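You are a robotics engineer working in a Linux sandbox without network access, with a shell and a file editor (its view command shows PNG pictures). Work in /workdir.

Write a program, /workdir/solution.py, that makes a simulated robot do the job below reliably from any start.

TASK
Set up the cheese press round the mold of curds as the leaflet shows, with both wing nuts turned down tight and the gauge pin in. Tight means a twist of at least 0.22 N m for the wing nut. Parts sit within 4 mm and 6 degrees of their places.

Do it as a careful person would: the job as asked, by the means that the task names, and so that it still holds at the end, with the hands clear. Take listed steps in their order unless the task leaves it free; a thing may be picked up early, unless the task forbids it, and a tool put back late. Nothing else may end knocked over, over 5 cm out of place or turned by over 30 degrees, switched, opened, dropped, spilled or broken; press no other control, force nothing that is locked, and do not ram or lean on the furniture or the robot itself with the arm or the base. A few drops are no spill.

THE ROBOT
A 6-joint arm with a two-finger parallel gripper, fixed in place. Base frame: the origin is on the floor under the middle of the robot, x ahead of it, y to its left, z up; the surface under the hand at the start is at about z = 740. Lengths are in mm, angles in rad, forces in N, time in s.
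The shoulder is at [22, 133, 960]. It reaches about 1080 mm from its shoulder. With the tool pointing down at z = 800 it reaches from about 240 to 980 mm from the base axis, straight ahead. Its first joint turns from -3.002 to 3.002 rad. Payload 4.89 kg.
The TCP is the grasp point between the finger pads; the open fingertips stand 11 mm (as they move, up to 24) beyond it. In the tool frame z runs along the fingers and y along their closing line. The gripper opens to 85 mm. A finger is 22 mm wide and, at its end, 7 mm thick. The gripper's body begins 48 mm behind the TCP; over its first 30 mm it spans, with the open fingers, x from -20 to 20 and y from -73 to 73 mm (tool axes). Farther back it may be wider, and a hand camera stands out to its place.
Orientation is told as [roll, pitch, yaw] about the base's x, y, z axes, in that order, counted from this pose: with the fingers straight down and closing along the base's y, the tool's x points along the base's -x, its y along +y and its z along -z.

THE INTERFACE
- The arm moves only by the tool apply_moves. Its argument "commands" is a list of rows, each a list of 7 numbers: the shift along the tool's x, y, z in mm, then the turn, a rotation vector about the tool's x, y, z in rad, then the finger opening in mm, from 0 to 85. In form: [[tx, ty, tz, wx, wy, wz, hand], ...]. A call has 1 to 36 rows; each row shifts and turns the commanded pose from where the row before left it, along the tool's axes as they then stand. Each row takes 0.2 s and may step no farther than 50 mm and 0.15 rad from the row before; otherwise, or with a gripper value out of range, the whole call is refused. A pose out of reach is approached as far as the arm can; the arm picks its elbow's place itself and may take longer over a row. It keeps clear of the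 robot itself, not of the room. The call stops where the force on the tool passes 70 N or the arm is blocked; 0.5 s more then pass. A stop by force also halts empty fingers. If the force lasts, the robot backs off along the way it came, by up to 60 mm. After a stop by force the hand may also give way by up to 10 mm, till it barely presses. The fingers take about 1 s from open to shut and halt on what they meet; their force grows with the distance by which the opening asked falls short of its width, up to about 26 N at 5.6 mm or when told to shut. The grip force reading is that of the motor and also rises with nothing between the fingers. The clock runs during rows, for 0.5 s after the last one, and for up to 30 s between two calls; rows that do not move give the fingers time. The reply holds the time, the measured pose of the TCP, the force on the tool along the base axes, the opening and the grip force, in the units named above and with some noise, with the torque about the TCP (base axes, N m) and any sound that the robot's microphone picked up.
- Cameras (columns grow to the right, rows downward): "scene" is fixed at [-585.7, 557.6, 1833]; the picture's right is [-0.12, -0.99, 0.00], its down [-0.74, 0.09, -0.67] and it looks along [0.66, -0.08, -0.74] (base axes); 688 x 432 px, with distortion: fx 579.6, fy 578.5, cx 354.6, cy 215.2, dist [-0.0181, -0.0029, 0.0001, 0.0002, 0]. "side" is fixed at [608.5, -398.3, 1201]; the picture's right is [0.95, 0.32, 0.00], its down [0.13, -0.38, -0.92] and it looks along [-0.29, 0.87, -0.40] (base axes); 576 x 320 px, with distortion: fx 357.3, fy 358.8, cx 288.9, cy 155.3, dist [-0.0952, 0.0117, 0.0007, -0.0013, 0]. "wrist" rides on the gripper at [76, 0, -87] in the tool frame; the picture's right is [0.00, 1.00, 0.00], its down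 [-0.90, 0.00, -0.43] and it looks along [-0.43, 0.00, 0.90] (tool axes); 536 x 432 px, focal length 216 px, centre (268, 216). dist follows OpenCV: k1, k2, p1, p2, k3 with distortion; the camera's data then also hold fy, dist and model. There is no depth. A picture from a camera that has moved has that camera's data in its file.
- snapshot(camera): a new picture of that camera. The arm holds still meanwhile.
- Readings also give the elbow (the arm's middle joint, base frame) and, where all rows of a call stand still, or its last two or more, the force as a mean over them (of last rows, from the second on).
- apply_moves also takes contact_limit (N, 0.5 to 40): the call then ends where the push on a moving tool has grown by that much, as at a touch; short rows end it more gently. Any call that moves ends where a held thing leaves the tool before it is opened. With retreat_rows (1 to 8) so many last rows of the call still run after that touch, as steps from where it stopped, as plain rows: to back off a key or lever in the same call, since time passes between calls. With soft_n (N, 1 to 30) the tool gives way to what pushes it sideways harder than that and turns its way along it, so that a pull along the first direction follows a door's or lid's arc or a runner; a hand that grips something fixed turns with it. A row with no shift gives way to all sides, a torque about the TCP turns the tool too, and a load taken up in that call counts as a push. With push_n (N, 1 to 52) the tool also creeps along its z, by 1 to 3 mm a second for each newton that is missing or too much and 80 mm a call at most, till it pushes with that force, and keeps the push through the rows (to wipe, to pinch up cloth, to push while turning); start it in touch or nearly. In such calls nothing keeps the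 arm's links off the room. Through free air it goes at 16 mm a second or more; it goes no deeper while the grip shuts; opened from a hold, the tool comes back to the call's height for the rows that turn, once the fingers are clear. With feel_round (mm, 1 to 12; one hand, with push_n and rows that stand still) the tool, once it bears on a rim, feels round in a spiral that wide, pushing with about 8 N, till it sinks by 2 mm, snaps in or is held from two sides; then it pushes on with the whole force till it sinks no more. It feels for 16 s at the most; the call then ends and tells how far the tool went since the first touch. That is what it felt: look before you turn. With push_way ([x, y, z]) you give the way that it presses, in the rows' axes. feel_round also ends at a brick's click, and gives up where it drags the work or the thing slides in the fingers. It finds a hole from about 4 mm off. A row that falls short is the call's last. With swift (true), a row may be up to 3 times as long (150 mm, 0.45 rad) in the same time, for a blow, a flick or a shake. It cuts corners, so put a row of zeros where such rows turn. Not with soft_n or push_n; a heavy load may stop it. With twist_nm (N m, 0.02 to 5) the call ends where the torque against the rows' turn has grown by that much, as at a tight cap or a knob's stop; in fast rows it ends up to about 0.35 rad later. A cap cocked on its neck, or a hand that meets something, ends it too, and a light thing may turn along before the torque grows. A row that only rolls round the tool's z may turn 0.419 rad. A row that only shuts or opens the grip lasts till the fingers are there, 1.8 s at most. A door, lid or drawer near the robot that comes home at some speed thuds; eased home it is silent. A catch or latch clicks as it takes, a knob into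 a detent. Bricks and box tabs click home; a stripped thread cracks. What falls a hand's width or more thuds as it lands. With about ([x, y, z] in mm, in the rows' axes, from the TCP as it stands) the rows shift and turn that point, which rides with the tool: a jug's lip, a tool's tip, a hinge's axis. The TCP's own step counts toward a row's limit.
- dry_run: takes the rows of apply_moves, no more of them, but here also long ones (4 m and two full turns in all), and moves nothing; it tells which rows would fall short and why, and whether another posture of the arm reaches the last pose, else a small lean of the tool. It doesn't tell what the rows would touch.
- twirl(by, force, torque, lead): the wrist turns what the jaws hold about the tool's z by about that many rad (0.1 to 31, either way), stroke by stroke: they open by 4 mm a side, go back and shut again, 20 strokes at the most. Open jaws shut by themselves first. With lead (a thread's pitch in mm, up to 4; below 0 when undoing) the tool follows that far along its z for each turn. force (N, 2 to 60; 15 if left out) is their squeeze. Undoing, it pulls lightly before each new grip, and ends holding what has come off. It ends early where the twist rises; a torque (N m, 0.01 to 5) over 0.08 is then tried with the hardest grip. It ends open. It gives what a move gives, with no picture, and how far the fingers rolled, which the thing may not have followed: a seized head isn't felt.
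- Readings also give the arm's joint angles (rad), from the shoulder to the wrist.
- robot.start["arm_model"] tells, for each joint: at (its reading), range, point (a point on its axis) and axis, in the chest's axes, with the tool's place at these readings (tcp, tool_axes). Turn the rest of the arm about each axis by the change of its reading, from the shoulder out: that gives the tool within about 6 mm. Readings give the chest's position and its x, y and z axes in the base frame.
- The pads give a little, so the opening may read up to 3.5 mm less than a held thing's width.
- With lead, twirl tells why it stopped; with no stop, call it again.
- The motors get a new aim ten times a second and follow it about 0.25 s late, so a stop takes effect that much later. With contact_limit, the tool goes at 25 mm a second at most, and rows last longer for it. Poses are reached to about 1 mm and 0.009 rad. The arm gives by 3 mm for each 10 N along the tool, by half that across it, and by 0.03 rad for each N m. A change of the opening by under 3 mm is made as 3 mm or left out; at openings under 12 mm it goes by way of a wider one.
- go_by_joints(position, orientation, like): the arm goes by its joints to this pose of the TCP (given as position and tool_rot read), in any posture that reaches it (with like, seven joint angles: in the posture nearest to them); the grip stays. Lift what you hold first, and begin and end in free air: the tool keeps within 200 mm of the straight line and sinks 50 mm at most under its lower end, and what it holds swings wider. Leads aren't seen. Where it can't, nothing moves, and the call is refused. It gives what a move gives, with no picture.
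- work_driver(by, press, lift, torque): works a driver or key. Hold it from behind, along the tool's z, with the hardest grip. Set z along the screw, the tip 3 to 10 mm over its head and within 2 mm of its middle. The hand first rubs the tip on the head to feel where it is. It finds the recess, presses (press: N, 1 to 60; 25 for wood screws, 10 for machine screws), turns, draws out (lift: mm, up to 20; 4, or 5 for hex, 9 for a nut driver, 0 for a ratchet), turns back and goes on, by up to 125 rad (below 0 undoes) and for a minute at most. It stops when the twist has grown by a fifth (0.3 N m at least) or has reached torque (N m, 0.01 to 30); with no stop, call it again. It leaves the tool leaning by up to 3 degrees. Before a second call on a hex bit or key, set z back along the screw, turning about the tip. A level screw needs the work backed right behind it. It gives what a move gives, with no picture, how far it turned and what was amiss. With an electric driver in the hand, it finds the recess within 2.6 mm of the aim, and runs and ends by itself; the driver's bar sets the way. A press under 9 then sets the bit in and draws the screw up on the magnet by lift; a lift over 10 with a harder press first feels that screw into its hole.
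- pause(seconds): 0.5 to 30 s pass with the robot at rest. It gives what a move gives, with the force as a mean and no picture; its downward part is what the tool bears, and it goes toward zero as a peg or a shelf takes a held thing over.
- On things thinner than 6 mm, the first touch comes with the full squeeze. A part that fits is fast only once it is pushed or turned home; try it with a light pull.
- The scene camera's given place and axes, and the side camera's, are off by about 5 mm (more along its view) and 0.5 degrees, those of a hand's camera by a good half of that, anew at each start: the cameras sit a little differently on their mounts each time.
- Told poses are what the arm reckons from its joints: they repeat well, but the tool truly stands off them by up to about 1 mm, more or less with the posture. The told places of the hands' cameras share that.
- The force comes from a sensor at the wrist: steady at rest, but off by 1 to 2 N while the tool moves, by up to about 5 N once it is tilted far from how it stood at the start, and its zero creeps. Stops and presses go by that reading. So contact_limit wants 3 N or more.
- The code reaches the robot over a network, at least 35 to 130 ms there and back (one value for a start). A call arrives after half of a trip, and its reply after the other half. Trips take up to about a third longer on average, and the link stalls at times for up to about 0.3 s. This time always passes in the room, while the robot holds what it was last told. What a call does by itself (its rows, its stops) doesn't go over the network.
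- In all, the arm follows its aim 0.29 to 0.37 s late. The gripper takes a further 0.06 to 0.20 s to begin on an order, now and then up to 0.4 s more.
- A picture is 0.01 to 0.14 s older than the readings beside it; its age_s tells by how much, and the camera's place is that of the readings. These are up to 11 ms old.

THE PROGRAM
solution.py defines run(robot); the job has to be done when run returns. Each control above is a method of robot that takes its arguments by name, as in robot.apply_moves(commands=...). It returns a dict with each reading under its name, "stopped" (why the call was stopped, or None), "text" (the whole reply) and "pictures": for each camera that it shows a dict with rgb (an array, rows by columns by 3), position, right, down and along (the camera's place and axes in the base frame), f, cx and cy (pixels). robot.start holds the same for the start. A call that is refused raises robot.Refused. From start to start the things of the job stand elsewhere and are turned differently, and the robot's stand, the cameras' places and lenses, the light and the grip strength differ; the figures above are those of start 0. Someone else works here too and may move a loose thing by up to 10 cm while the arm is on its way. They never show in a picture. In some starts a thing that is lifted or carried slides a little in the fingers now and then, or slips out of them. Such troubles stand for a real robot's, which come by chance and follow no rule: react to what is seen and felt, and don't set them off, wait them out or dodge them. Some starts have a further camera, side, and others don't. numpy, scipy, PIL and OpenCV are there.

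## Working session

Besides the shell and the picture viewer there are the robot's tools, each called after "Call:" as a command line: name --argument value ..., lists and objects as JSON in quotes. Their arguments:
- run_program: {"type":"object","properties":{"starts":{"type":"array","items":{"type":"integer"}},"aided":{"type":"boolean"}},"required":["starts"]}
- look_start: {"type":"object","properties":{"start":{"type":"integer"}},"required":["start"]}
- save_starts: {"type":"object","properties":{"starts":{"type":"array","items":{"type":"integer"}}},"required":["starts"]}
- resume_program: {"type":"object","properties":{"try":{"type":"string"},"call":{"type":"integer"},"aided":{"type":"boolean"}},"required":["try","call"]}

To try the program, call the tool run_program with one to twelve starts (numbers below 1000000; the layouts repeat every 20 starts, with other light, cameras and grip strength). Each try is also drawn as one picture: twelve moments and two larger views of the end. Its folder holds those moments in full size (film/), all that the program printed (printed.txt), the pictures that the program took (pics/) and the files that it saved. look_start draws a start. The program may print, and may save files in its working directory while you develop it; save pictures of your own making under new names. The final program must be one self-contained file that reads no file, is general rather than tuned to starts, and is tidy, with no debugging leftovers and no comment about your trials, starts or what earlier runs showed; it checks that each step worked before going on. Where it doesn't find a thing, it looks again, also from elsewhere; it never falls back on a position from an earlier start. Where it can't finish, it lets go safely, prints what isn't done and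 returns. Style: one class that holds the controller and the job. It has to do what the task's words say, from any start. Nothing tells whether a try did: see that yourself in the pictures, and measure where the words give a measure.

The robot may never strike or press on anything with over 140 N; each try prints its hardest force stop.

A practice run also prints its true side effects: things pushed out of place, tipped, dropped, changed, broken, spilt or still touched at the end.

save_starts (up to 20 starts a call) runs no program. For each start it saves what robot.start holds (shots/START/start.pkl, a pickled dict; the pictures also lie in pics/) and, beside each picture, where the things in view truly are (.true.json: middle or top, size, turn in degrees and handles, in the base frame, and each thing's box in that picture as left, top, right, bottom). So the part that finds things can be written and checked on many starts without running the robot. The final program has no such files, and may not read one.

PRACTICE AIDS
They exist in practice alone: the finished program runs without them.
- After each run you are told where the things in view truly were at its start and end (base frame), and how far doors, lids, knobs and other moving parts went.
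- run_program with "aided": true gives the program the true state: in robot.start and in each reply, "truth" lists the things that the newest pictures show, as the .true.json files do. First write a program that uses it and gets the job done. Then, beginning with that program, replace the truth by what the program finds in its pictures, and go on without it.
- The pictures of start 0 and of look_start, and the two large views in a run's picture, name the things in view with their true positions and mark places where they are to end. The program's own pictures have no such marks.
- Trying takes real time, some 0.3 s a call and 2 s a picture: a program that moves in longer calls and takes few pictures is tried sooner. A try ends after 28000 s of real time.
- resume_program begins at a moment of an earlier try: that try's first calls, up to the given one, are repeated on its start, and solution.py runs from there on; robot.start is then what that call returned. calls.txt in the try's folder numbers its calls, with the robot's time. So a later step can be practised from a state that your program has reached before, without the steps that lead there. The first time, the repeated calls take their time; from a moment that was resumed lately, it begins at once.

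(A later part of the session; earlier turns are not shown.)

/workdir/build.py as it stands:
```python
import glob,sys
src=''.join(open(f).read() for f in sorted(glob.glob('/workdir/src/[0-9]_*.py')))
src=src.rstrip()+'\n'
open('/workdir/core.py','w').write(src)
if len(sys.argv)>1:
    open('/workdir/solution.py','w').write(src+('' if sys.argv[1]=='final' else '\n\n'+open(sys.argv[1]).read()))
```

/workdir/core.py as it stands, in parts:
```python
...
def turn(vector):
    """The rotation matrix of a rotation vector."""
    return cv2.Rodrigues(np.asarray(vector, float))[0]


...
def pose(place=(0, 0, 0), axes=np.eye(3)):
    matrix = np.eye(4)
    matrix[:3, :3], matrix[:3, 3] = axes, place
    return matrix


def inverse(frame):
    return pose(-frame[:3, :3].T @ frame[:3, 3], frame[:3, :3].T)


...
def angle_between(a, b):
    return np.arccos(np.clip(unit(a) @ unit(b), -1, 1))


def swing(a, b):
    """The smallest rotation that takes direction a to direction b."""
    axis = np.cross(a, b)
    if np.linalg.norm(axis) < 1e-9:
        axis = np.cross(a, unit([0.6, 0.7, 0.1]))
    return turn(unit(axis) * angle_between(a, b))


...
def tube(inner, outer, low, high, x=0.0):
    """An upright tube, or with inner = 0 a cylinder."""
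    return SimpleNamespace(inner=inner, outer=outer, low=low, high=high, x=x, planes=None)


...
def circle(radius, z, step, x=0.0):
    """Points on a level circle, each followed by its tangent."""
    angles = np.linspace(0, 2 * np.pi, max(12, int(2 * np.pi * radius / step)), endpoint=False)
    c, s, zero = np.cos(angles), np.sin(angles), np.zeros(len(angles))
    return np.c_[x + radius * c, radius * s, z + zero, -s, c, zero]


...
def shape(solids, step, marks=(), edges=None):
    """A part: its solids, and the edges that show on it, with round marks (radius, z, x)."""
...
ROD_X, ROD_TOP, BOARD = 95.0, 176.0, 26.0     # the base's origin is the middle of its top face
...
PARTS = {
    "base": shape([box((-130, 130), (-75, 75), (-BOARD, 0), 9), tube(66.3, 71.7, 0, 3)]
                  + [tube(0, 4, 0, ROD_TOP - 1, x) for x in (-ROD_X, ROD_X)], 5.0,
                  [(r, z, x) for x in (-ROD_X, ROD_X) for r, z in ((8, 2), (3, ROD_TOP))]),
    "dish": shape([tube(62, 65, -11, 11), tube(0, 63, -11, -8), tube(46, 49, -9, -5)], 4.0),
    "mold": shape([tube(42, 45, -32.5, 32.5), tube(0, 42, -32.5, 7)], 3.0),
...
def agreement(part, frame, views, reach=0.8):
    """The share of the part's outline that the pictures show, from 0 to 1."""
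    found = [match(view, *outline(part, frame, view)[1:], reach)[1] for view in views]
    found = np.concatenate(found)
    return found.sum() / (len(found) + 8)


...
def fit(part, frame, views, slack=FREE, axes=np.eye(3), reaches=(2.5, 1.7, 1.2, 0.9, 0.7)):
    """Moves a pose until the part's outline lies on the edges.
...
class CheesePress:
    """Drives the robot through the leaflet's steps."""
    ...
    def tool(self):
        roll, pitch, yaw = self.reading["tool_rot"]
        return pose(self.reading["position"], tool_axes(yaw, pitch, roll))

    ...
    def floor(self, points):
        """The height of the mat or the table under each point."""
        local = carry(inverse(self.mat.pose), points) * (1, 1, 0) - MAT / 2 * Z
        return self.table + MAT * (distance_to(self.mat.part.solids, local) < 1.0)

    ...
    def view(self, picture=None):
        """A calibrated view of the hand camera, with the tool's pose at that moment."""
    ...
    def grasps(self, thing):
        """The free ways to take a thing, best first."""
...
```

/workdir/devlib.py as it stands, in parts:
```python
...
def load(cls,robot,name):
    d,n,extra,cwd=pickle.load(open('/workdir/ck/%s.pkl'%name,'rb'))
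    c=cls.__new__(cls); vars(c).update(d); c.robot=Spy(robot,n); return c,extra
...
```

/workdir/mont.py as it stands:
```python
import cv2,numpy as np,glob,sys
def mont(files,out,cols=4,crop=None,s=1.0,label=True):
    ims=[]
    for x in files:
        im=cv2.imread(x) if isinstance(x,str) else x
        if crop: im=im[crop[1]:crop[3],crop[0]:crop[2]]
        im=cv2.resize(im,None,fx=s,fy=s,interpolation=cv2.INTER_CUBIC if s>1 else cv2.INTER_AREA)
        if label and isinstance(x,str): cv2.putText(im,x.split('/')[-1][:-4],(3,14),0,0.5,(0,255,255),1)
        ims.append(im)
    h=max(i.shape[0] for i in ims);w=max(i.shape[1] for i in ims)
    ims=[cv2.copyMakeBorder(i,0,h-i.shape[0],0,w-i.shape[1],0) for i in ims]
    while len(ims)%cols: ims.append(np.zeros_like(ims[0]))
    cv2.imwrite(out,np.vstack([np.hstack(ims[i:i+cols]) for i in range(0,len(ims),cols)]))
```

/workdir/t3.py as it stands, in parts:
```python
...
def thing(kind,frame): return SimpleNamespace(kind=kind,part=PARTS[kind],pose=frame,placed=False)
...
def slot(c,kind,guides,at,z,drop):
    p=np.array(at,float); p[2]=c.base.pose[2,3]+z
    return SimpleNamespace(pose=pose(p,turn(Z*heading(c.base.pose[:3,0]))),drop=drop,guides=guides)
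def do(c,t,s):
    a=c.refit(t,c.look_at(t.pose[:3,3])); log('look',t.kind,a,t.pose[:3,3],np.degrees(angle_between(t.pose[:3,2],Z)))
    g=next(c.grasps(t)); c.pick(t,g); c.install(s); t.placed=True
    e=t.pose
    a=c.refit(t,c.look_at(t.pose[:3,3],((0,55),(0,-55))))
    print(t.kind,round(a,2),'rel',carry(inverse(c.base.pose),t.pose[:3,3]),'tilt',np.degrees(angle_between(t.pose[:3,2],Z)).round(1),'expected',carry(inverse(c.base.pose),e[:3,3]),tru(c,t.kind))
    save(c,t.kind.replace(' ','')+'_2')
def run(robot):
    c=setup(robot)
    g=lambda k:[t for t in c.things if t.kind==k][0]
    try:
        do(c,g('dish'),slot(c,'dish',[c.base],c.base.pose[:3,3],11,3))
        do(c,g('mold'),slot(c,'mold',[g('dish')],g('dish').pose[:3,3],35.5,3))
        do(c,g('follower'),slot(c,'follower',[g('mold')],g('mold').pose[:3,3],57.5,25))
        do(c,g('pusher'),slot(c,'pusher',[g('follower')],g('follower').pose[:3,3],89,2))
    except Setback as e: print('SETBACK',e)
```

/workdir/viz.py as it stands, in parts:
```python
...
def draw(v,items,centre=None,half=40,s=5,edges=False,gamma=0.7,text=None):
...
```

```bash
cd /workdir && cat > show.sh <<'EOF'
#!/bin/bash
# show.sh run [pattern]: the log without plain moves
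grep -v '^  #' runs/$1*/log.txt | cut -c1-200
EOF
chmod +x show.sh; ./show.sh 014; grep -n -A14 "^guide base" runs/014_start2/log.txt | cut -c1-190;  grep -n -A10 "^guide dish" runs/014_start2/log.txt | cut -c1-190
```

```text
look dish 0.6460671356853909 [405.89 760.74 762.27] 0.34880346013186786
pre dish 0.6659345439701458 [-0.07  0.15  0.  ]
grip dish 0.6266338327056334 [ 0.17 -0.2   0.47] [0.87 0.13 0.  ]
guide base 0.6452191275294223 [ 0.63 -0.49  0.01]
tap dish [0. 0. 0.] True 2.524253127094312
down dish True 0.0 0.4757468729056882 [0.16 0.15 1.68]
look mold 0.6913291497661243 [264.19 802.83 784.86] 0.3220831947509757
pre mold 0.6645995844106072 [ 0.36  0.3  -0.01]
grip mold 0.6880865556552065 [ 0.06 -0.27  0.88] [ 0.06  0.15 -0.  ]
guide dish 0.5555460588164222 [-0.55  0.03 -0.  ]
tap mold [0. 0. 0.] True 1.6380388575672669
down mold True 0.0 1.4619611424327559 [0.24 0.29 0.78]
look follower 0.6344169572924987 [292.8  654.4  766.88] 0.5429364441103387
pre follower 0.6702639367211078 [ 0.39  0.45 -0.07]
grip follower 0.6527197428098651 [-0.03 -0.01  1.57] [-0.21 -0.9  -0.  ]
guide mold 0.6855579003023388 [ 0.1  -0.13 -0.  ]
tap follower [0. 0. 0.] False 7.868728715662769
side [-0.23 -0.06  0.46]
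down follower True 0.0 0.9312712843372992 [ 0.25 -0.52  1.07]
look pusher 0.7077758112152568 [178.75 679.5  770.53] 1.8737613664816766
pre pusher 0.721384022092711 [ 0.43  0.   -0.07]
grip pusher 0.7088026601407599 [-0.04 -0.16  0.68] [ 0.61 -0.18 -0.01]
guide follower 0.6350230146900673 [ 0.34  0.12 -0.  ]
tap pusher [0. 0. 0.] False 5.011552237678416
side [-0.08 -0.06  0.21]
down pusher False 0.0 -7.511552237678416 [ 0.48 -0.39  0.3 ]
27:guide base 0.6452191275294223 [ 0.63 -0.49  0.01]
28-  #24 apply n=2  t=46 p=[571.2 518.7 822.7] r=[ 0.5  0.1 -2. ] F=[ 0.1  0.1 -0.4] M=[-0.1   0.03  0.02] w=4.0 g=38 j6=0.64  {"joints allow a turn about the tool's z of": [2.269, -3.665]}
29-  #25 apply n=2  t=48 p=[571.  518.8 821.4] r=[ 0.4  0.1 -2. ] F=[ 0.1  0.2 -0.6] M=[-0.11  0.02  0.02] w=4.0 g=37 j6=0.64  {"joints allow a turn about the tool's z of": [2.269, -3.665]}
30-  #26 apply n=2  t=49 p=[571.  518.5 816.8] r=[ 0.9  0.4 -2. ] F=[-0.3 -0.2 -0.7] M=[-0.07 -0.04  0.01] w=4.0 g=37 j6=0.64  {"joints allow a turn about the tool's z of": [2.269, -3.665]}
31-  #27 apply n=9 {'contact_limit': 4.0} t=51 p=[571.  518.5 811.5] r=[ 1.   0.3 -2. ] F=[-0.2  0.1  0.8] M=[-0.08 -0.09  0.02] w=4.0 g=37 j6=0.64 stopped in row 9: the force on the tool ch
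32-tap dish [0. 0. 0.] True 2.524253127094312
33-  #28 apply n=3  t=52 p=[571.  518.5 811.5] r=[ 1.   0.3 -2. ] F=[-0.1  0.1  0.9] M=[-0.08 -0.09  0.02] w=4.0 g=37 j6=0.64  {'mean force': [-0.14, -0.05, 0.98], "joints allow a turn about
34-down dish True 0.0 0.4757468729056882 [0.16 0.15 1.68]
35-  #29 apply n=3  t=54 p=[571.  518.5 811.6] r=[ 1.   0.3 -2. ] F=[-0.1 -0.1  1. ] M=[ 0.01 -0.02  0.02] w=16.0 g=0 j6=0.64  {'mean force': [-0.21, -0.06, 0.89], "joints allow a turn about
36-  #30 apply n=4  t=55 p=[570.7 518.3 846.6] r=[ 1.   0.3 -2. ] F=[-0.3  0.5  0.3] M=[-0.05 -0.03 -0.01] w=16.0 g=0 j6=0.64  {"joints allow a turn about the tool's z of": [2.269, -3.665]}
37-  #31 apply n=21  t=62 p=[628.3 575.3 894.5] r=[ 0.3  0.2 83. ] F=[-0.2 -0.1  0.9] M=[0.01 0.   0.02] w=85.2 g=0 j6=-0.82  {"joints allow a turn about the tool's z of": [3.84, -2.094]}
38-  #32 snap wrist
39-  #33 apply n=4  t=63 p=[517.9 588.8 894.4] r=[-0.1  0.1 83.1] F=[ 0.1 -0.3  0.5] M=[0.07 0.04 0.02] w=85.2 g=0 j6=-0.72  {"joints allow a turn about the tool's z of": [3.665, -2.269]}
40-  #34 snap wrist
41-  #35 apply n=19  t=70 p=[335.6 806.8 889.8] r=[0.3 0.1 3. ] F=[-0.6  0.2  0.1] M=[-0.01 -0.07  0.02] w=85.2 g=0 j6=1.03  {"joints allow a turn about the tool's z of": [1.92, -4.014]}
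59:guide dish 0.5555460588164222 [-0.55  0.03 -0.  ]
60-  #50 apply n=2  t=94 p=[581.9 540.7 861.8] r=[ 0.2 -0.2 12.8] F=[-0.5 -0.3 -2. ] M=[-0.08 -0.08  0.01] w=4.4 g=37 j6=0.40  {"joints allow a turn about the tool's z of": [2.618, -3.316]}
61-  #51 apply n=2  t=95 p=[581.9 540.6 861.8] r=[-0.5  0.1 12.8] F=[ 0.3  0.1 -1.7] M=[-0.14  0.03  0.02] w=4.4 g=38 j6=0.40  {"joints allow a turn about the tool's z of": [2.618, -3.316]}
62-  #52 apply n=2  t=96 p=[581.2 540.2 857.5] r=[-0.1 -0.5 12.8] F=[ 0.   0.  -2.1] M=[-0.11 -0.02  0.02] w=4.4 g=38 j6=0.40  {"joints allow a turn about the tool's z of": [2.618, -3.316]}
63-  #53 apply n=9 {'contact_limit': 4.0} t=98 p=[581.1 540.2 852.5] r=[ 0.  -0.4 12.8] F=[ 0.2  0.5 -1.3] M=[-0.11  0.08  0.03] w=4.4 g=38 j6=0.40 stopped in row 8: the force on the tool ch
64-tap mold [0. 0. 0.] True 1.6380388575672669
65-  #54 apply n=3  t=99 p=[581.2 540.2 852.6] r=[ 0.  -0.4 12.8] F=[ 0.3  0.3 -1.3] M=[-0.11  0.1   0.03] w=4.4 g=38 j6=0.40  {'mean force': [0.24, 0.29, -1.32], "joints allow a turn about 
66-down mold True 0.0 1.4619611424327559 [0.24 0.29 0.78]
67-  #55 apply n=3  t=101 p=[581.2 540.2 852.7] r=[ 0.  -0.4 12.8] F=[ 0.4 -0.1  0.7] M=[0.01 0.07 0.03] w=16.0 g=0 j6=0.40  {'mean force': [0.37, 0.06, 0.42], "joints allow a turn about the
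68-  #56 apply n=4  t=103 p=[581.  539.8 887.4] r=[ 0.  -0.4 12.8] F=[ 0.1  0.1 -0.4] M=[-0.01  0.03 -0.01] w=16.0 g=0 j6=0.40  {"joints allow a turn about the tool's z of": [2.618, -3.316]}
69-  #57 apply n=17  t=108 p=[626.4 576.6 920.1] r=[-0.2  0.1 83. ] F=[ 0.2 -0.6  1.2] M=[0.07 0.04 0.03] w=85.2 g=0 j6=-0.82  {"joints allow a turn about the tool's z of": [3.84, -2.094]}
```

View /workdir/runs/014_start2/film.png

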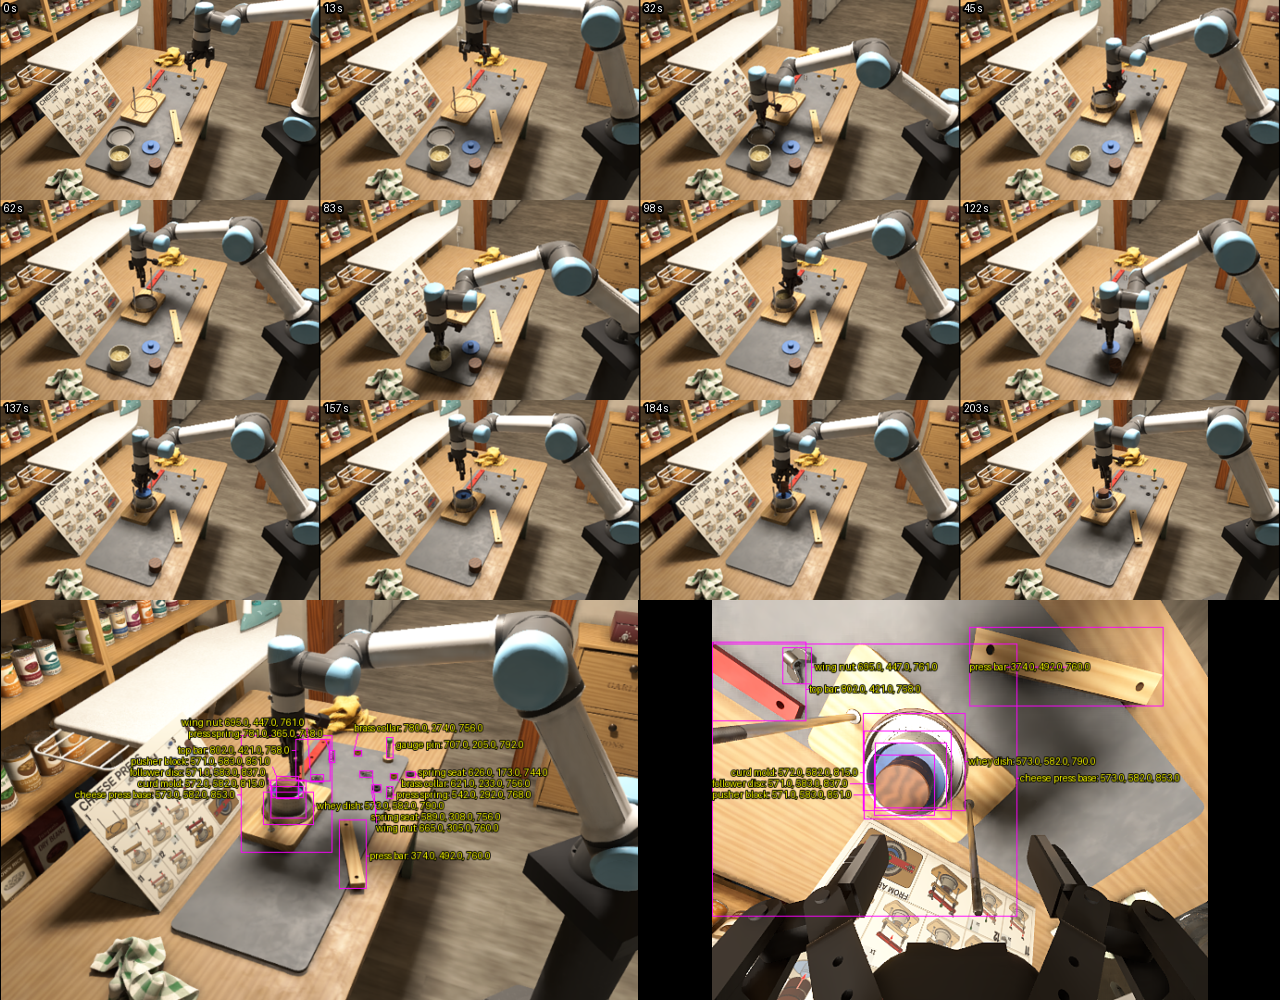

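```bash
cd /workdir
python3 - <<'EOF'
s=open('/workdir/t3.py').read()
s=s[:s.index("def run(robot)")]+'''def rod(c,side): return thing('rod',c.base.pose@pose([side*ROD_X,0,ROD_TOP]))
def run(robot):
    c,_=load(CheesePress,robot,'pusher_2')
    g=lambda k:[t for t in c.things if t.kind==k and not t.placed][0]
    try:
        for k,z,h in (('press bar',100,8),('seat',112,4),('spring',132,16),('top bar',154,6),('collar',164,4)):
            for sides in ([(-1,1)] if 'bar' in k else [(1,),(-1,)]):
                rods=[rod(c,s) for s in sides]
                do(c,g(k),slot(c,k,rods,np.mean([r.pose[:3,3] for r in rods],0),z,176+h-z))
    except Setback as e: print('SETBACK',e)
'''
s=s.replace(";  log","; log").replace("""    g=next(c.grasps(t))""","""    if angle_between(t.pose[:3,2],Z)<.08:
        t.pose=pose([*t.pose[:2,3],c.floor(t.pose[:3,3][None])[0]-t.part.skin[:,2].min()],swing(t.pose[:3,2],Z)@t.pose[:3,:3])
    g=next(c.grasps(t))""")
open('/workdir/t3.py','w').write(s)
EOF
python3 build.py t3.py
```

```text
(no output)
```

Call:
resume_program --try "014_start2" --call 118 --aided true

```text
start 2: the program ran to its end; ended at 623 s after 259 calls; force stops 0; side effects: none; picture: runs/015_start2/film.png
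truly, at the start (base frame, mm): cheese press base middle [573.0, 582.0, 853.0], turned 133.0 degrees; whey dish middle [406.0, 760.0, 763.0], turned -45.0 degrees; curd mold middle [265.0, 803.0, 784.0], turned -45.0 degrees; follower disc middle [293.0, 654.0, 766.0], turned -45.0 degrees; pusher block middle [179.0, 679.0, 771.0], turned -32.0 degrees; press bar middle [374.0, 492.0, 760.0], turned -18.0 degrees; top bar middle [802.0, 421.0, 758.0], turned -45.0 degrees; spring seat middle [626.0, 173.0, 744.0], turned 2.0 degrees; press spring middle [781.0, 365.0, 768.0], turned -108.0 degrees; brass collar middle [780.0, 274.0, 756.0], turned -148.0 degrees; spring seat middle [589.0, 308.0, 756.0], turned -68.0 degrees; press spring middle [542.0, 292.0, 768.0], turned 157.0 degrees; brass collar middle [621.0, 233.0, 756.0], turned 60.0 degrees; gauge pin middle [707.0, 205.0, 792.0], turned -45.0 degrees; wing nut middle [663.0, 304.0, 760.0], turned 31.0 degrees; wing nut middle [694.0, 447.0, 760.0], turned -142.0 degrees
truly, at the end (base frame, mm): cheese press base middle [573.0, 583.0, 853.0], turned 133.0 degrees; whey dish middle [572.0, 582.0, 790.0], turned -110.0 degrees; curd mold middle [571.0, 583.0, 815.0], turned -98.0 degrees; follower disc middle [571.0, 584.0, 837.0], turned -83.0 degrees; pusher block middle [571.0, 584.0, 851.0], turned -88.0 degrees; press bar middle [573.0, 582.0, 878.0], turned -47.0 degrees; top bar middle [572.0, 583.0, 932.0], turned -47.0 degrees; spring seat middle [637.0, 514.0, 890.0], turned 5.0 degrees; press spring middle [637.0, 513.0, 910.0], turned -98.0 degrees; brass collar middle [637.0, 514.0, 942.0], turned -107.0 degrees; spring seat middle [508.0, 653.0, 890.0], turned -66.0 degrees; press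 spring middle [508.0, 653.0, 910.0], turned 103.0 degrees; brass collar middle [508.0, 653.0, 942.0], turned 44.0 degrees; gauge pin middle [707.0, 205.0, 792.0], turned -45.0 degrees; wing nut middle [665.0, 305.0, 760.0], turned 31.0 degrees; wing nut middle [695.0, 448.0, 761.0], turned -142.0 degrees
press bar 0.39 rel [  1.49  -6.1  135.5 ] tilt 21.6 expected [  0.29  -0.48 130.03] [([573.0, 582.0, 878.0], -47.0, 0)]
ck pressbar_2 147
seat 0.15 rel [ 97.99  -4.33 152.75] tilt 7.9 expected [ 96.4    0.03 148.73] [([638.0, 512.0, 890.0], 5.0, 0), ([589.0, 308.0, 756.0], -68.0, 0)]
ck seat_2 177
seat 0.17 rel [-93.89   1.44 146.96] tilt 14.9 expected [-94.08   0.8  148.35] [([638.0, 513.0, 890.0], 5.0, 0), ([508.0, 652.0, 890.0], -66.0, 0)]
ck seat_2 208
spring 0.18 rel [ 94.02   0.15 170.09] tilt 11.5 expected [ 95.41  -0.39 164.7 ] [([637.0, 512.0, 910.0], -97.0, 0), ([542.0, 292.0, 768.0], 157.0, 0)]
ck spring_2 238
spring 0.55 rel [-96.1   -0.73 161.92] tilt 1.2 expected [-94.69   0.17 162.05] [([637.0, 512.0, 910.0], -97.0, 0), ([507.0, 652.0, 940.0], 105.0, 0)]
ck spring_2 266
top bar 0.85 rel [ -0.52  -0.56 152.76] tilt 0.4 expected [ -0.33  -0.84 159.58] [([572.0, 583.0, 932.0], -47.0, 0)]
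ck topbar_2 316
collar 0.69 rel [ 94.3    0.97 160.5 ] tilt 5.9 expected [ 95.27   1.03 160.14] [([637.0, 514.0, 941.0], -107.0, 0), ([621.0, 234.0, 756.0], 60.0, 0)]
ck collar_2 344
collar 0.56 rel [-95.07   1.08 164.99] tilt 9.0 expected [-93.73   0.2  173.24] [([637.0, 514.0, 942.0], -107.0, 0), ([508.0, 653.0, 942.0], 44.0, 0)]
ck collar_2 377
```

```bash
cd /workdir && ./show.sh 015
```

```text
look press bar 0.865162886406134 [373.56 492.04 759.83] 0.5042951822916492
pre press bar 0.8378656450003591 [-0.25 -0.36  0.01]
grip press bar 0.6786427959777143 [-0.2  -0.07  0.58] [-0.04 -0.53 -0.27]
guide rod 0.5552350364977223 [ 0.15 -0.44 -0.  ]
guide rod 0.3277958226805651 [-0.18 -0.28  0.  ]
tap press bar [0. 0. 0.] False 7.568806820412306
side [-0.19  0.55  0.55]
down press bar True 3.0 30.031193179587717 [ 0.79 -0.09  0.26]
look seat 0.7649536564109556 [625.93 173.06 743.97] 2.8576878919449293
pre seat 0.6248176226700025 [ 0.31 -0.13 -0.01]
grip seat 0.5329023929453053 [-0.55 -0.03  1.49] [-0.07  1.2   0.  ]
guide rod 0.5476263356502488 [ 0.24 -0.76 -0.  ]
tap seat [0. 0. 0.] False 7.874898851682133
side [0.18 0.42 0.34]
down seat False 36.0 36.72510114831789 [0.42 0.03 0.59]
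look seat 0.752647250366977 [588.67 308.22 756.08] 0.5792614736517698
pre seat 0.6341745597739171 [ 0.15 -0.24 -0.01]
grip seat 0.5427002662927753 [-0.84 -0.08  0.73] [-0.25  0.13  0.  ]
guide rod 0.5870230790928141 [ 0.7  -0.56 -0.  ]
tap seat [0. 0. 0.] False 8.231208433715551
side [0.71 0.03 0.52]
down seat False 36.0 36.36879156628447 [ 0.06 -0.11 -0.17]
look spring 0.6172682770252871 [780.18 365.5  767.37] 0.5329328726531081
pre spring 0.6308653810694549 [-0.13 -0.35  0.01]
grip spring 0.554718565375712 [-1.1   0.01  0.68] [ 0.03 -2.7   0.  ]
guide rod 0.6425074313248164 [ 0.33 -0.89 -0.  ]
tap spring [0. 0. 0.] False 8.401767392352212
side [-0.14  0.58 -0.09]
down spring False 33.0 32.69823260764781 [-0.6   1.05 -0.39]
look spring 0.6698196845338552 [541.99 292.52 767.63] 0.43089363945410913
pre spring 0.6073364827858234 [-0.01  0.23  0.01]
grip spring 0.5696658535910856 [-0.48 -0.06  0.13] [-0.29 -1.98 -0.01]
guide rod 0.4106731184297632 [ 0.65 -0.76  0.  ]
tap spring [0. 0. 0.] False 8.244232406884635
side [-0.35 -0.48  0.  ]
down spring True 27.0 30.055767593115434 [-0.29 -0.74  0.08]
look top bar 0.879489479818095 [802.42 421.53 757.23] 1.171109174426869
pre top bar 0.8263063269259958 [-0.92 -0.28 -0.04]
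grip top bar 0.6976116168398776 [-0.81 -0.04  0.48] [ 0.01 -0.97 -0.13]
guide rod 0.3519454281079923 [ 0.32 -0.69 -0.  ]
guide rod 0.11085883603624344 [-0.13 -0.09 -0.  ]
tap top bar [0. 0. 0.] True 3.5302734430487135
tap top bar [-1.  0.  0.] True -0.669726556951332
tap top bar [ 0. -1.  0.] True 0.43027344304869075
tap top bar [0. 1. 0.] True 0.6302734430487362
tap top bar [1. 0. 0.] True 2.230273443048759
tap top bar [-1. -1.  0.] False 6.5302734430487135
side [-0.68 -1.26  3.28]
down top bar True 3.0 5.569726556951309 [0.87 2.86 1.78]
look collar 0.7909867740896213 [779.15 274.42 756.31] 1.2585240084710447
pre collar 0.5277969196989649 [-0.52 -0.31  0.01]
grip collar 0.5221590883801738 [-2.14 -0.04  0.86] [-0.04  2.03  0.  ]
guide rod 0.46596340236682837 [0.03 0.09 0.  ]
tap collar [0. 0. 0.] False 7.968872344402712
side [ 0.01 -0.43 -0.56]
down collar True 0.0 -3.868872344402803 [0.12 0.22 0.38]
look collar 0.8133181617671759 [620.45 234.02 755.57] 0.5804770420709392
pre collar 0.5965066949566116 [-0.76 -0.58  0.  ]
grip collar 0.5352192388481875 [-1.63  0.12  0.83] [ 0.07  1.64 -0.  ]
guide rod 0.4739540920145288 [-0.42  0.05 -0.  ]
tap collar [0. 0. 0.] True 2.665514544522466
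tap collar [-1.  0.  0.] True 0.9655145445224207
tap collar [ 0. -1.  0.] True 7.065514544522443
down collar True 0.0 9.234485455477511 [0.18 1.81 0.16]
```

```bash
cd /workdir && f=runs/015_start2/log.txt; cut -c1-175 $f | grep -A7 "^tap press bar"; cut -c1-175 $f | grep -B5 -A3 "^down spring True"; cut -c1-175 $f | grep -B14 -A2 "^down collar True 0.0 9";  grep -B1 "^grip" $f | cut -c1-60 | paste - - - ; ls runs/015_start2/pics | grep png | tail -72 | tr '\n' ' '
```

```text
tap press bar [0. 0. 0.] False 7.568806820412306
  #139 apply n=3  t=238 p=[572.4 582.4 972.1] r=[ -0.1   0.5 -47.1] F=[-0.3  0.5  0.3] M=[-0.06 -0.04  0.01] w=34.0 g=40 j6=1.49  {'mean force': [-0.29, 0.55, 0.15], "joints a
side [-0.19  0.55  0.55]
  #140 apply n=34 {'contact_limit': 5.0} t=243 p=[572.4 582.3 925.5] r=[ -0.1   0.5 -47. ] F=[ 1.1 -0.3 -0.4] M=[-0.02  0.04  0.03] w=34.0 g=40 j6=1.49 stopped in row 26: the 
  #141 apply n=3  t=245 p=[572.4 582.3 925.7] r=[ -0.1   0.5 -47. ] F=[ 0.4 -0.2  0.2] M=[-0.01  0.03  0.01] w=34.0 g=40 j6=1.49  {'mean force': [0.69, -0.09, -0.14], "joints 
down press bar True 3.0 30.031193179587717 [ 0.79 -0.09  0.26]
  #142 apply n=3  t=246 p=[571.3 582.8 925.7] r=[ -0.1   0.5 -47. ] F=[0.1 0.6 0.8] M=[-0.08  0.03  0.  ] w=46.0 g=0 j6=1.50  {'mean force': [0.27, 0.35, 0.67], "joints allow 
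  #143 apply n=4  t=248 p=[571.9 582.3 960.4] r=[ -0.1   0.5 -47.1] F=[-0.2  0.5 -0.5] M=[-0.05 -0.02 -0.02] w=46.0 g=0 j6=1.49  {"joints allow a turn about the tool's z of": 
  #257 apply n=3  t=436 p=[507.7 652.  984. ] r=[  0.3   2.1 -16.9] F=[0.1 1.  0.7] M=[-0.15  0.    0.01] w=18.0 g=36 j6=1.08  {'mean force': [0.15, 1.02, 0.6], "joints allow 
side [-0.35 -0.48  0.  ]
  #258 apply n=10 {'contact_limit': 5.0} t=439 p=[507.7 652.3 965.3] r=[  0.3   2.1 -16.9] F=[0.  0.4 0. ] M=[-0.07 -0.02  0.  ] w=18.0 g=36 j6=1.08  {"joints allow a turn abo
  #259 apply n=7 {'contact_limit': 4.0} t=441 p=[507.7 652.3 962.2] r=[  0.3   2.1 -16.9] F=[0.3 0.8 0.9] M=[-0.13  0.03  0.02] w=18.0 g=35 j6=1.08 stopped in row 7: the force
  #260 apply n=3  t=443 p=[507.7 652.3 962.2] r=[  0.3   2.1 -16.9] F=[0.1 0.5 0.6] M=[-0.11 -0.01  0.02] w=18.0 g=36 j6=1.08  {'mean force': [0.21, 0.76, 0.68], "joints allow
down spring True 27.0 30.055767593115434 [-0.29 -0.74  0.08]
  #261 apply n=3  t=444 p=[507.7 652.3 962.2] r=[  0.3   2.1 -16.9] F=[0.1 0.7 0.4] M=[-0.12  0.03  0.02] w=29.6 g=0 j6=1.08  {'mean force': [0.04, 0.79, 0.58], "joints allow 
  #262 apply n=4  t=446 p=[508.3 651.8 996.8] r=[  0.3   2.1 -16.9] F=[-0.3  0.5 -0.2] M=[-0.08 -0.03  0.  ] w=29.6 g=0 j6=1.08  {"joints allow a turn about the tool's z of": 
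  #263 apply n=9  t=449 p=[ 546.3  611.7 1045.3] r=[ 0.2  0.5 42.9] F=[-0.6  0.8  0. ] M=[-0.12 -0.06 -0.01] w=85.2 g=0 j6=-0.02  {"joints allow a turn about the tool's z of":
  #361 apply n=2  t=600 p=[504.9 652.6 983.6] r=[-0.2 -1.6 -2.3] F=[0.3 0.8 0.6] M=[-0.11  0.05  0.01] w=21.2 g=33 j6=0.85  {"joints allow a turn about the tool's z of": [2.09
  #362 apply n=2  t=601 p=[504.9 652.6 983.7] r=[-0.2 -1.6 -1.8] F=[-0.1  1.   0.5] M=[-0.15 -0.01  0.01] w=21.2 g=33 j6=0.84  {"joints allow a turn about the tool's z of": [2
  #363 apply n=11 {'contact_limit': 4.0} t=604 p=[505.9 652.4 977.5] r=[-0.2 -1.6 -1.8] F=[1.  1.  0.2] M=[-0.16  0.    0.01] w=21.2 g=33 j6=0.84 stopped in row 10: the force 
tap collar [0. 0. 0.] True 2.665514544522466
  #364 apply n=1  t=605 p=[505.  652.9 981.5] r=[-0.2 -1.6 -1.8] F=[ 0.   0.7 -0.3] M=[-0.11  0.01 -0.01] w=21.2 g=33 j6=0.84  {"joints allow a turn about the tool's z of": [2
  #365 apply n=2  t=606 p=[503.5 652.4 983.6] r=[-0.2 -1.6 -1.8] F=[0.4 0.6 0.1] M=[-0.08  0.06 -0.01] w=21.2 g=33 j6=0.84  {"joints allow a turn about the tool's z of": [2.09
  #366 apply n=11 {'contact_limit': 4.0} t=608 p=[503.6 652.3 979.2] r=[-0.2 -1.6 -1.8] F=[0.2 0.6 1.6] M=[-0.09  0.03  0.  ] w=21.2 g=33 j6=0.84 stopped in row 8: the force o
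tap collar [-1.  0.  0.] True 0.9655145445224207
  #367 apply n=1  t=609 p=[503.6 652.4 983.4] r=[-0.2 -1.6 -1.8] F=[ 0.3  0.5 -0.3] M=[-0.08  0.05  0.01] w=21.2 g=33 j6=0.84  {"joints allow a turn about the tool's z of": [2
  #368 apply n=2  t=610 p=[505.3 651.5 983.3] r=[ 0.3 -1.8 -2.3] F=[-0.1  1.1  0. ] M=[-0.16 -0.01  0.01] w=21.2 g=33 j6=0.85  {"joints allow a turn about the tool's z of": [2
  #369 apply n=2  t=611 p=[505.1 651.6 983.2] r=[-0.4 -2.1 -2.3] F=[0.6 1.  0.1] M=[-0.17  0.09  0.01] w=21.2 g=32 j6=0.85  {"joints allow a turn about the tool's z of": [2.09
  #370 apply n=11 {'contact_limit': 4.0} t=614 p=[506.2 651.8 973.1] r=[-0.4 -2.1 -2.3] F=[0.  1.3 0.4] M=[-0.15 -0.02  0.02] w=21.2 g=32 j6=0.85 stopped in row 11: the force 
tap collar [ 0. -1.  0.] True 7.065514544522443
  #371 apply n=3  t=616 p=[506.1 651.7 973.4] r=[-0.2 -2.2 -2.3] F=[1.5 4.  0.3] M=[-0.07 -0.05  0.03] w=21.2 g=33 j6=0.85  {'mean force': [0.78, 2.81, 0.26], "joints allow a 
down collar True 0.0 9.234485455477511 [0.18 1.81 0.16]
  #372 apply n=3  t=617 p=[505.8 650.8 973. ] r=[-0.2 -2.2 -2.3] F=[-0.2  1.   1. ] M=[-0.14 -0.01  0.01] w=33.6 g=0 j6=0.85  {'mean force': [0.36, 1.62, 0.85], "joints allow 
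  #373 apply n=4  t=619 p=[ 503.7  651.7 1008.4] r=[-0.2 -2.2 -2.3] F=[0.1 0.4 0. ] M=[-0.05  0.01  0.  ] w=33.6 g=0 j6=0.85  {"joints allow a turn about the tool's z of": [2.
  #134 snap wrist	grip press bar 0.6786427959777143 [-0.2  -0.07  0.58] [-0.04	--
  #163 snap wrist	grip seat 0.5329023929453053 [-0.55 -0.03  1.49] [-0.07  1.2	--
  #193 snap wrist	grip seat 0.5427002662927753 [-0.84 -0.08  0.73] [-0.25  0.1	--
  #224 snap wrist	grip spring 0.554718565375712 [-1.1   0.01  0.68] [ 0.03 -2.	--
  #253 snap wrist	grip spring 0.5696658535910856 [-0.48 -0.06  0.13] [-0.29 -1	--
  #281 snap wrist	grip top bar 0.6976116168398776 [-0.81 -0.04  0.48] [ 0.01 -	--
  #331 snap wrist	grip collar 0.5221590883801738 [-2.14 -0.04  0.86] [-0.04  2	--
  #359 snap wrist	grip collar 0.5352192388481875 [-1.63  0.12  0.83] [ 0.07  1	
144_wrist.png 146_wrist.png 149_wrist.png 151_wrist.png 153_wrist.png 162_wrist.png 175_wrist.png 177_wrist.png 179_wrist.png 182_wrist.png 184_wrist.png 186_wrist.png 195_wrist.png 208_wrist.png 210_wrist.png 213_wrist.png 215_wrist.png 217_wrist.png 219_wrist.png 228_wrist.png 242_wrist.png 244_wrist.png 247_wrist.png 249_wrist.png 251_wrist.png 253_wrist.png 262_wrist.png 275_wrist.png 277_wrist.png 279_wrist.png 281_wrist.png 283_wrist.png 285_wrist.png 293_wrist.png 305_wrist.png 307_wrist.png 309_wrist.png 311_wrist.png 313_wrist.png 315_wrist.png 323_wrist.png 358_wrist.png 360_wrist.png 362_wrist.png 364_wrist.png 366_wrist.png 368_wrist.png 376_wrist.png 387_wrist.png 389_wrist.png 391_wrist.png 393_wrist.png 396_wrist.png 398_wrist.png 405_wrist.png 422_wrist.png 424_wrist.png 
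```

```bash
cd /workdir && cat > rv.py <<'EOF'
"""reload pictures of a run with the calibration of a checkpoint"""
from viz import *
import viz
np.set_printoptions(precision=2,suppress=True,linewidth=200)
def pic(path):
    j=json.load(open(path+'.json')); j['rgb']=cv2.imread(path+'.png')[:,:,::-1].copy(); return j
def state(name):
    d,n,extra,cwd=pickle.load(open('/workdir/ck/%s.pkl'%name,'rb'))
    c=CheesePress.__new__(CheesePress); vars(c).update(d); return c
def vw(c,path,w=85):
    c.reading=dict(c.reading,grip_width=w); return c.view(pic(path))
EOF
cat runs/015_start2/pics/305_wrist.json; python3 - <<'EOF'
import sys; sys.path.insert(0,'/workdir')
from rv import *
c=state('collar_2'); P='/workdir/runs/015_start2/pics/%d_wrist'
ims=[]
for n in (305,307):
    v=vw(c,P%n); ims.append(draw(v,[],[507,652,930],half=45,s=5))
for n,w,k,z in ((376,21.2,'collar',20.7),(405,21.2,'collar',20.7),(195,25,'seat',20.5),(262,18,'spring',21)):
    v=vw(c,P%n,w); f=fit(PARTS[k],v.tool@pose([0,0,z],turn(np.pi*X)),[v],(3,.3,.7,.01,.05,.01),v.tool[:3,:3])
    print((inverse(v.tool)@f)[:3,3])
    ims.append(draw(v,[(PARTS[k],f)],half=32,s=7))
mont(ims,'/workdir/pics/a.png',3)
EOF
```

```text
{"position": [490.8, 560.6, 1131.3], "right": [-0.6821, 0.7313, 0.0049], "down": [0.6647, 0.6172, 0.4211], "along": [0.3049, 0.2905, -0.907], "f": 215.9, "cx": 268.0, "cy": 216.0, "age_s": 0.017}[-2.25 -0.05 21.55]
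[-1.14  0.19 21.62]
[-0.42 -0.09 22.12]
[-1.15  0.02 21.99]
```

View /workdir/pics/a.png

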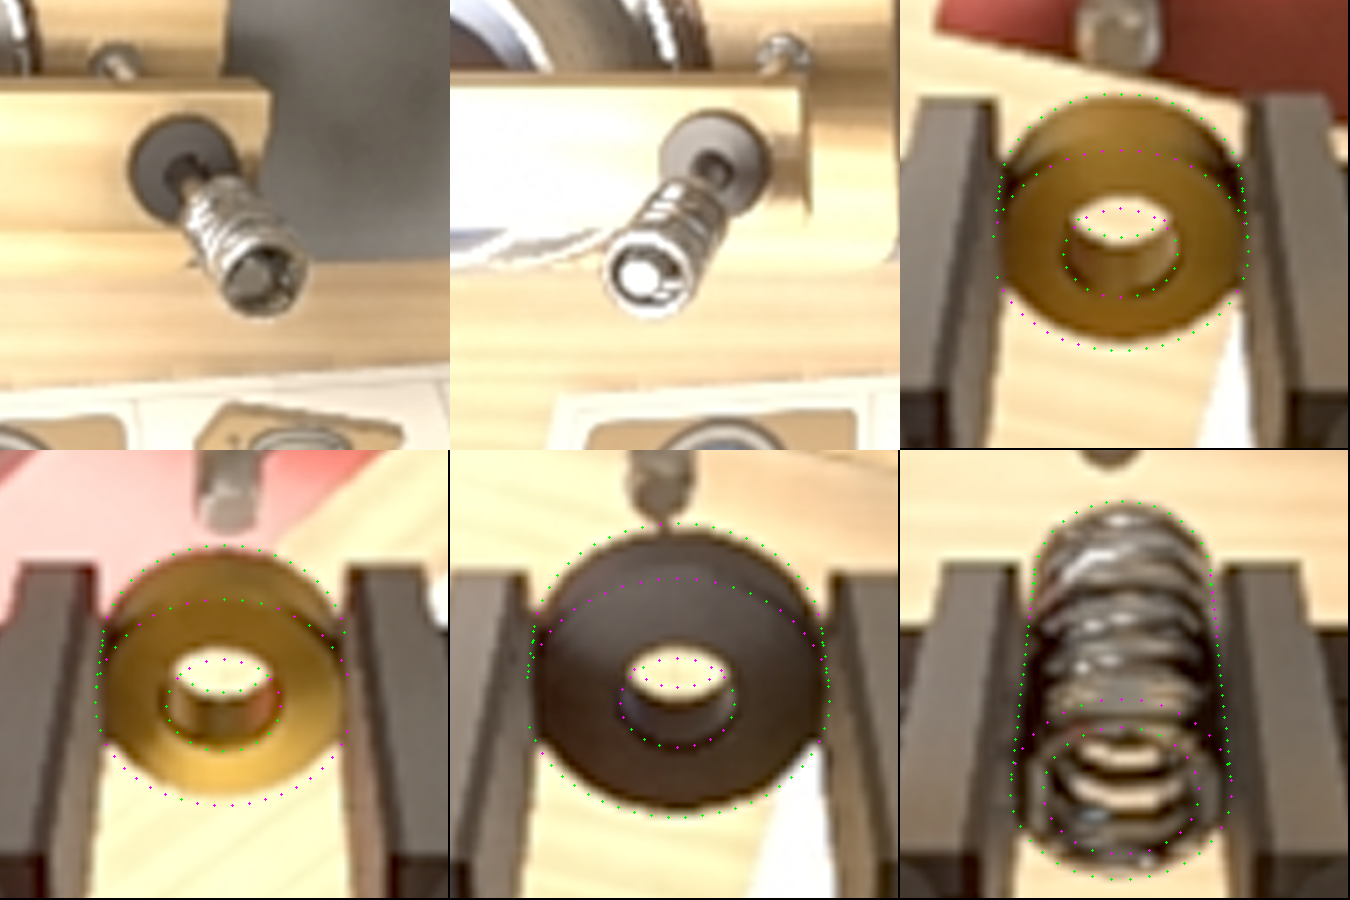

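```bash
cd /workdir && cat > /tmp/dims.py <<'EOF'
import sys; sys.path.insert(0,'/workdir')
from rv import *
c=state('collar_2'); P='/workdir/runs/015_start2/pics/%d_wrist'
D={'seat':dict(close=[((179,182,184),(625.9,173,744)),((213,215,217),(588.7,308.2,756))],hand=[(195,25),(228,25)],p=[12.6,3.6,5,3.6]),
'collar':dict(close=[((362,364,366),(779.2,274.4,756)),((391,393,396),(620.5,234,756))],hand=[(376,21),(405,21)],p=[10.6,3.6,5,3.6]),
'spring':dict(close=[((247,249,251),(780.2,365.5,768)),((279,281,283),(542,292.5,768))],hand=[(262,18),(293,18)],p=[8.3,15.6,6,15.6])}
for k,d in D.items():
    sets=[([vw(c,P%n) for n in ns],pose(p)) for ns,p in d['close']]
    hs=[vw(c,P%n,w) for n,w in d['hand']]
    def mk(p): return shape([tube(p[2],p[0],-p[1],p[1])],1.0,edges=[circle(p[0],s*p[1],1) for s in(1,-1)]+[circle(p[2],s*max(p[3],p[1]-.1) if 0 else s*p[1],1) for s in(1,-1)])
    def score(p,show=False):
        part=mk(p); sc=[]
        for vs,f in sets:
            g=fit(part,f,vs,(3,3,3,1e-3,1e-3,1e-3),reaches=(1.5,1,.7)); sc.append(agreement(part,g,vs,.5))
            if show: print('   ',g[:3,3])
        for v in hs:
            g=fit(part,v.tool@pose([-.5,0,21],turn(np.pi*X)),[v],(3,.3,1,.01,.01,.01),v.tool[:3,:3],reaches=(2,1.5,1,.7)); sc.append(agreement(part,g,[v],.5))
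            if show: print('   ',(inverse(v.tool)@g)[:3,3])
        if show: print(np.array(sc))
        return np.mean(sc)
    p=np.array(d['p'],float); best=score(p)
    for st in (.4,.2,.1):
        for _ in range(3):
            for i in range(3):
                for s in (st,-st):
                    q=p.copy(); q[i]+=s; v=score(q)
                    if v>best: best,p=v,q
    print(k,p,best); score(p,True)
EOF
time python3 /tmp/dims.py
```

```text
seat [12.7  3.1  4.8  3.6] 0.6372941029388535
    [625.94 173.08 744.38]
    [588.73 308.26 756.36]
    [-0.25 -0.03 21.83]
    [-0.68  0.01 20.64]
[0.66 0.64 0.66 0.59]
collar [10.6  3.3  4.8  3.6] 0.6525467447640074
    [779.21 274.37 756.64]
    [620.4  233.96 755.96]
    [-1.59 -0.05 21.02]
    [-0.71  0.04 21.38]
[0.71 0.75 0.61 0.55]
spring [ 8.5 14.8  6.2 15.6] 0.5128670049077833
    [780.2  365.42 768.28]
    [541.95 292.54 768.57]
    [-1.    0.07 21.5 ]
    [-0.22  0.01 21.06]
[0.53 0.56 0.47 0.49]
real	0m9.007s
user	0m9.033s
sys	0m0.191s
```

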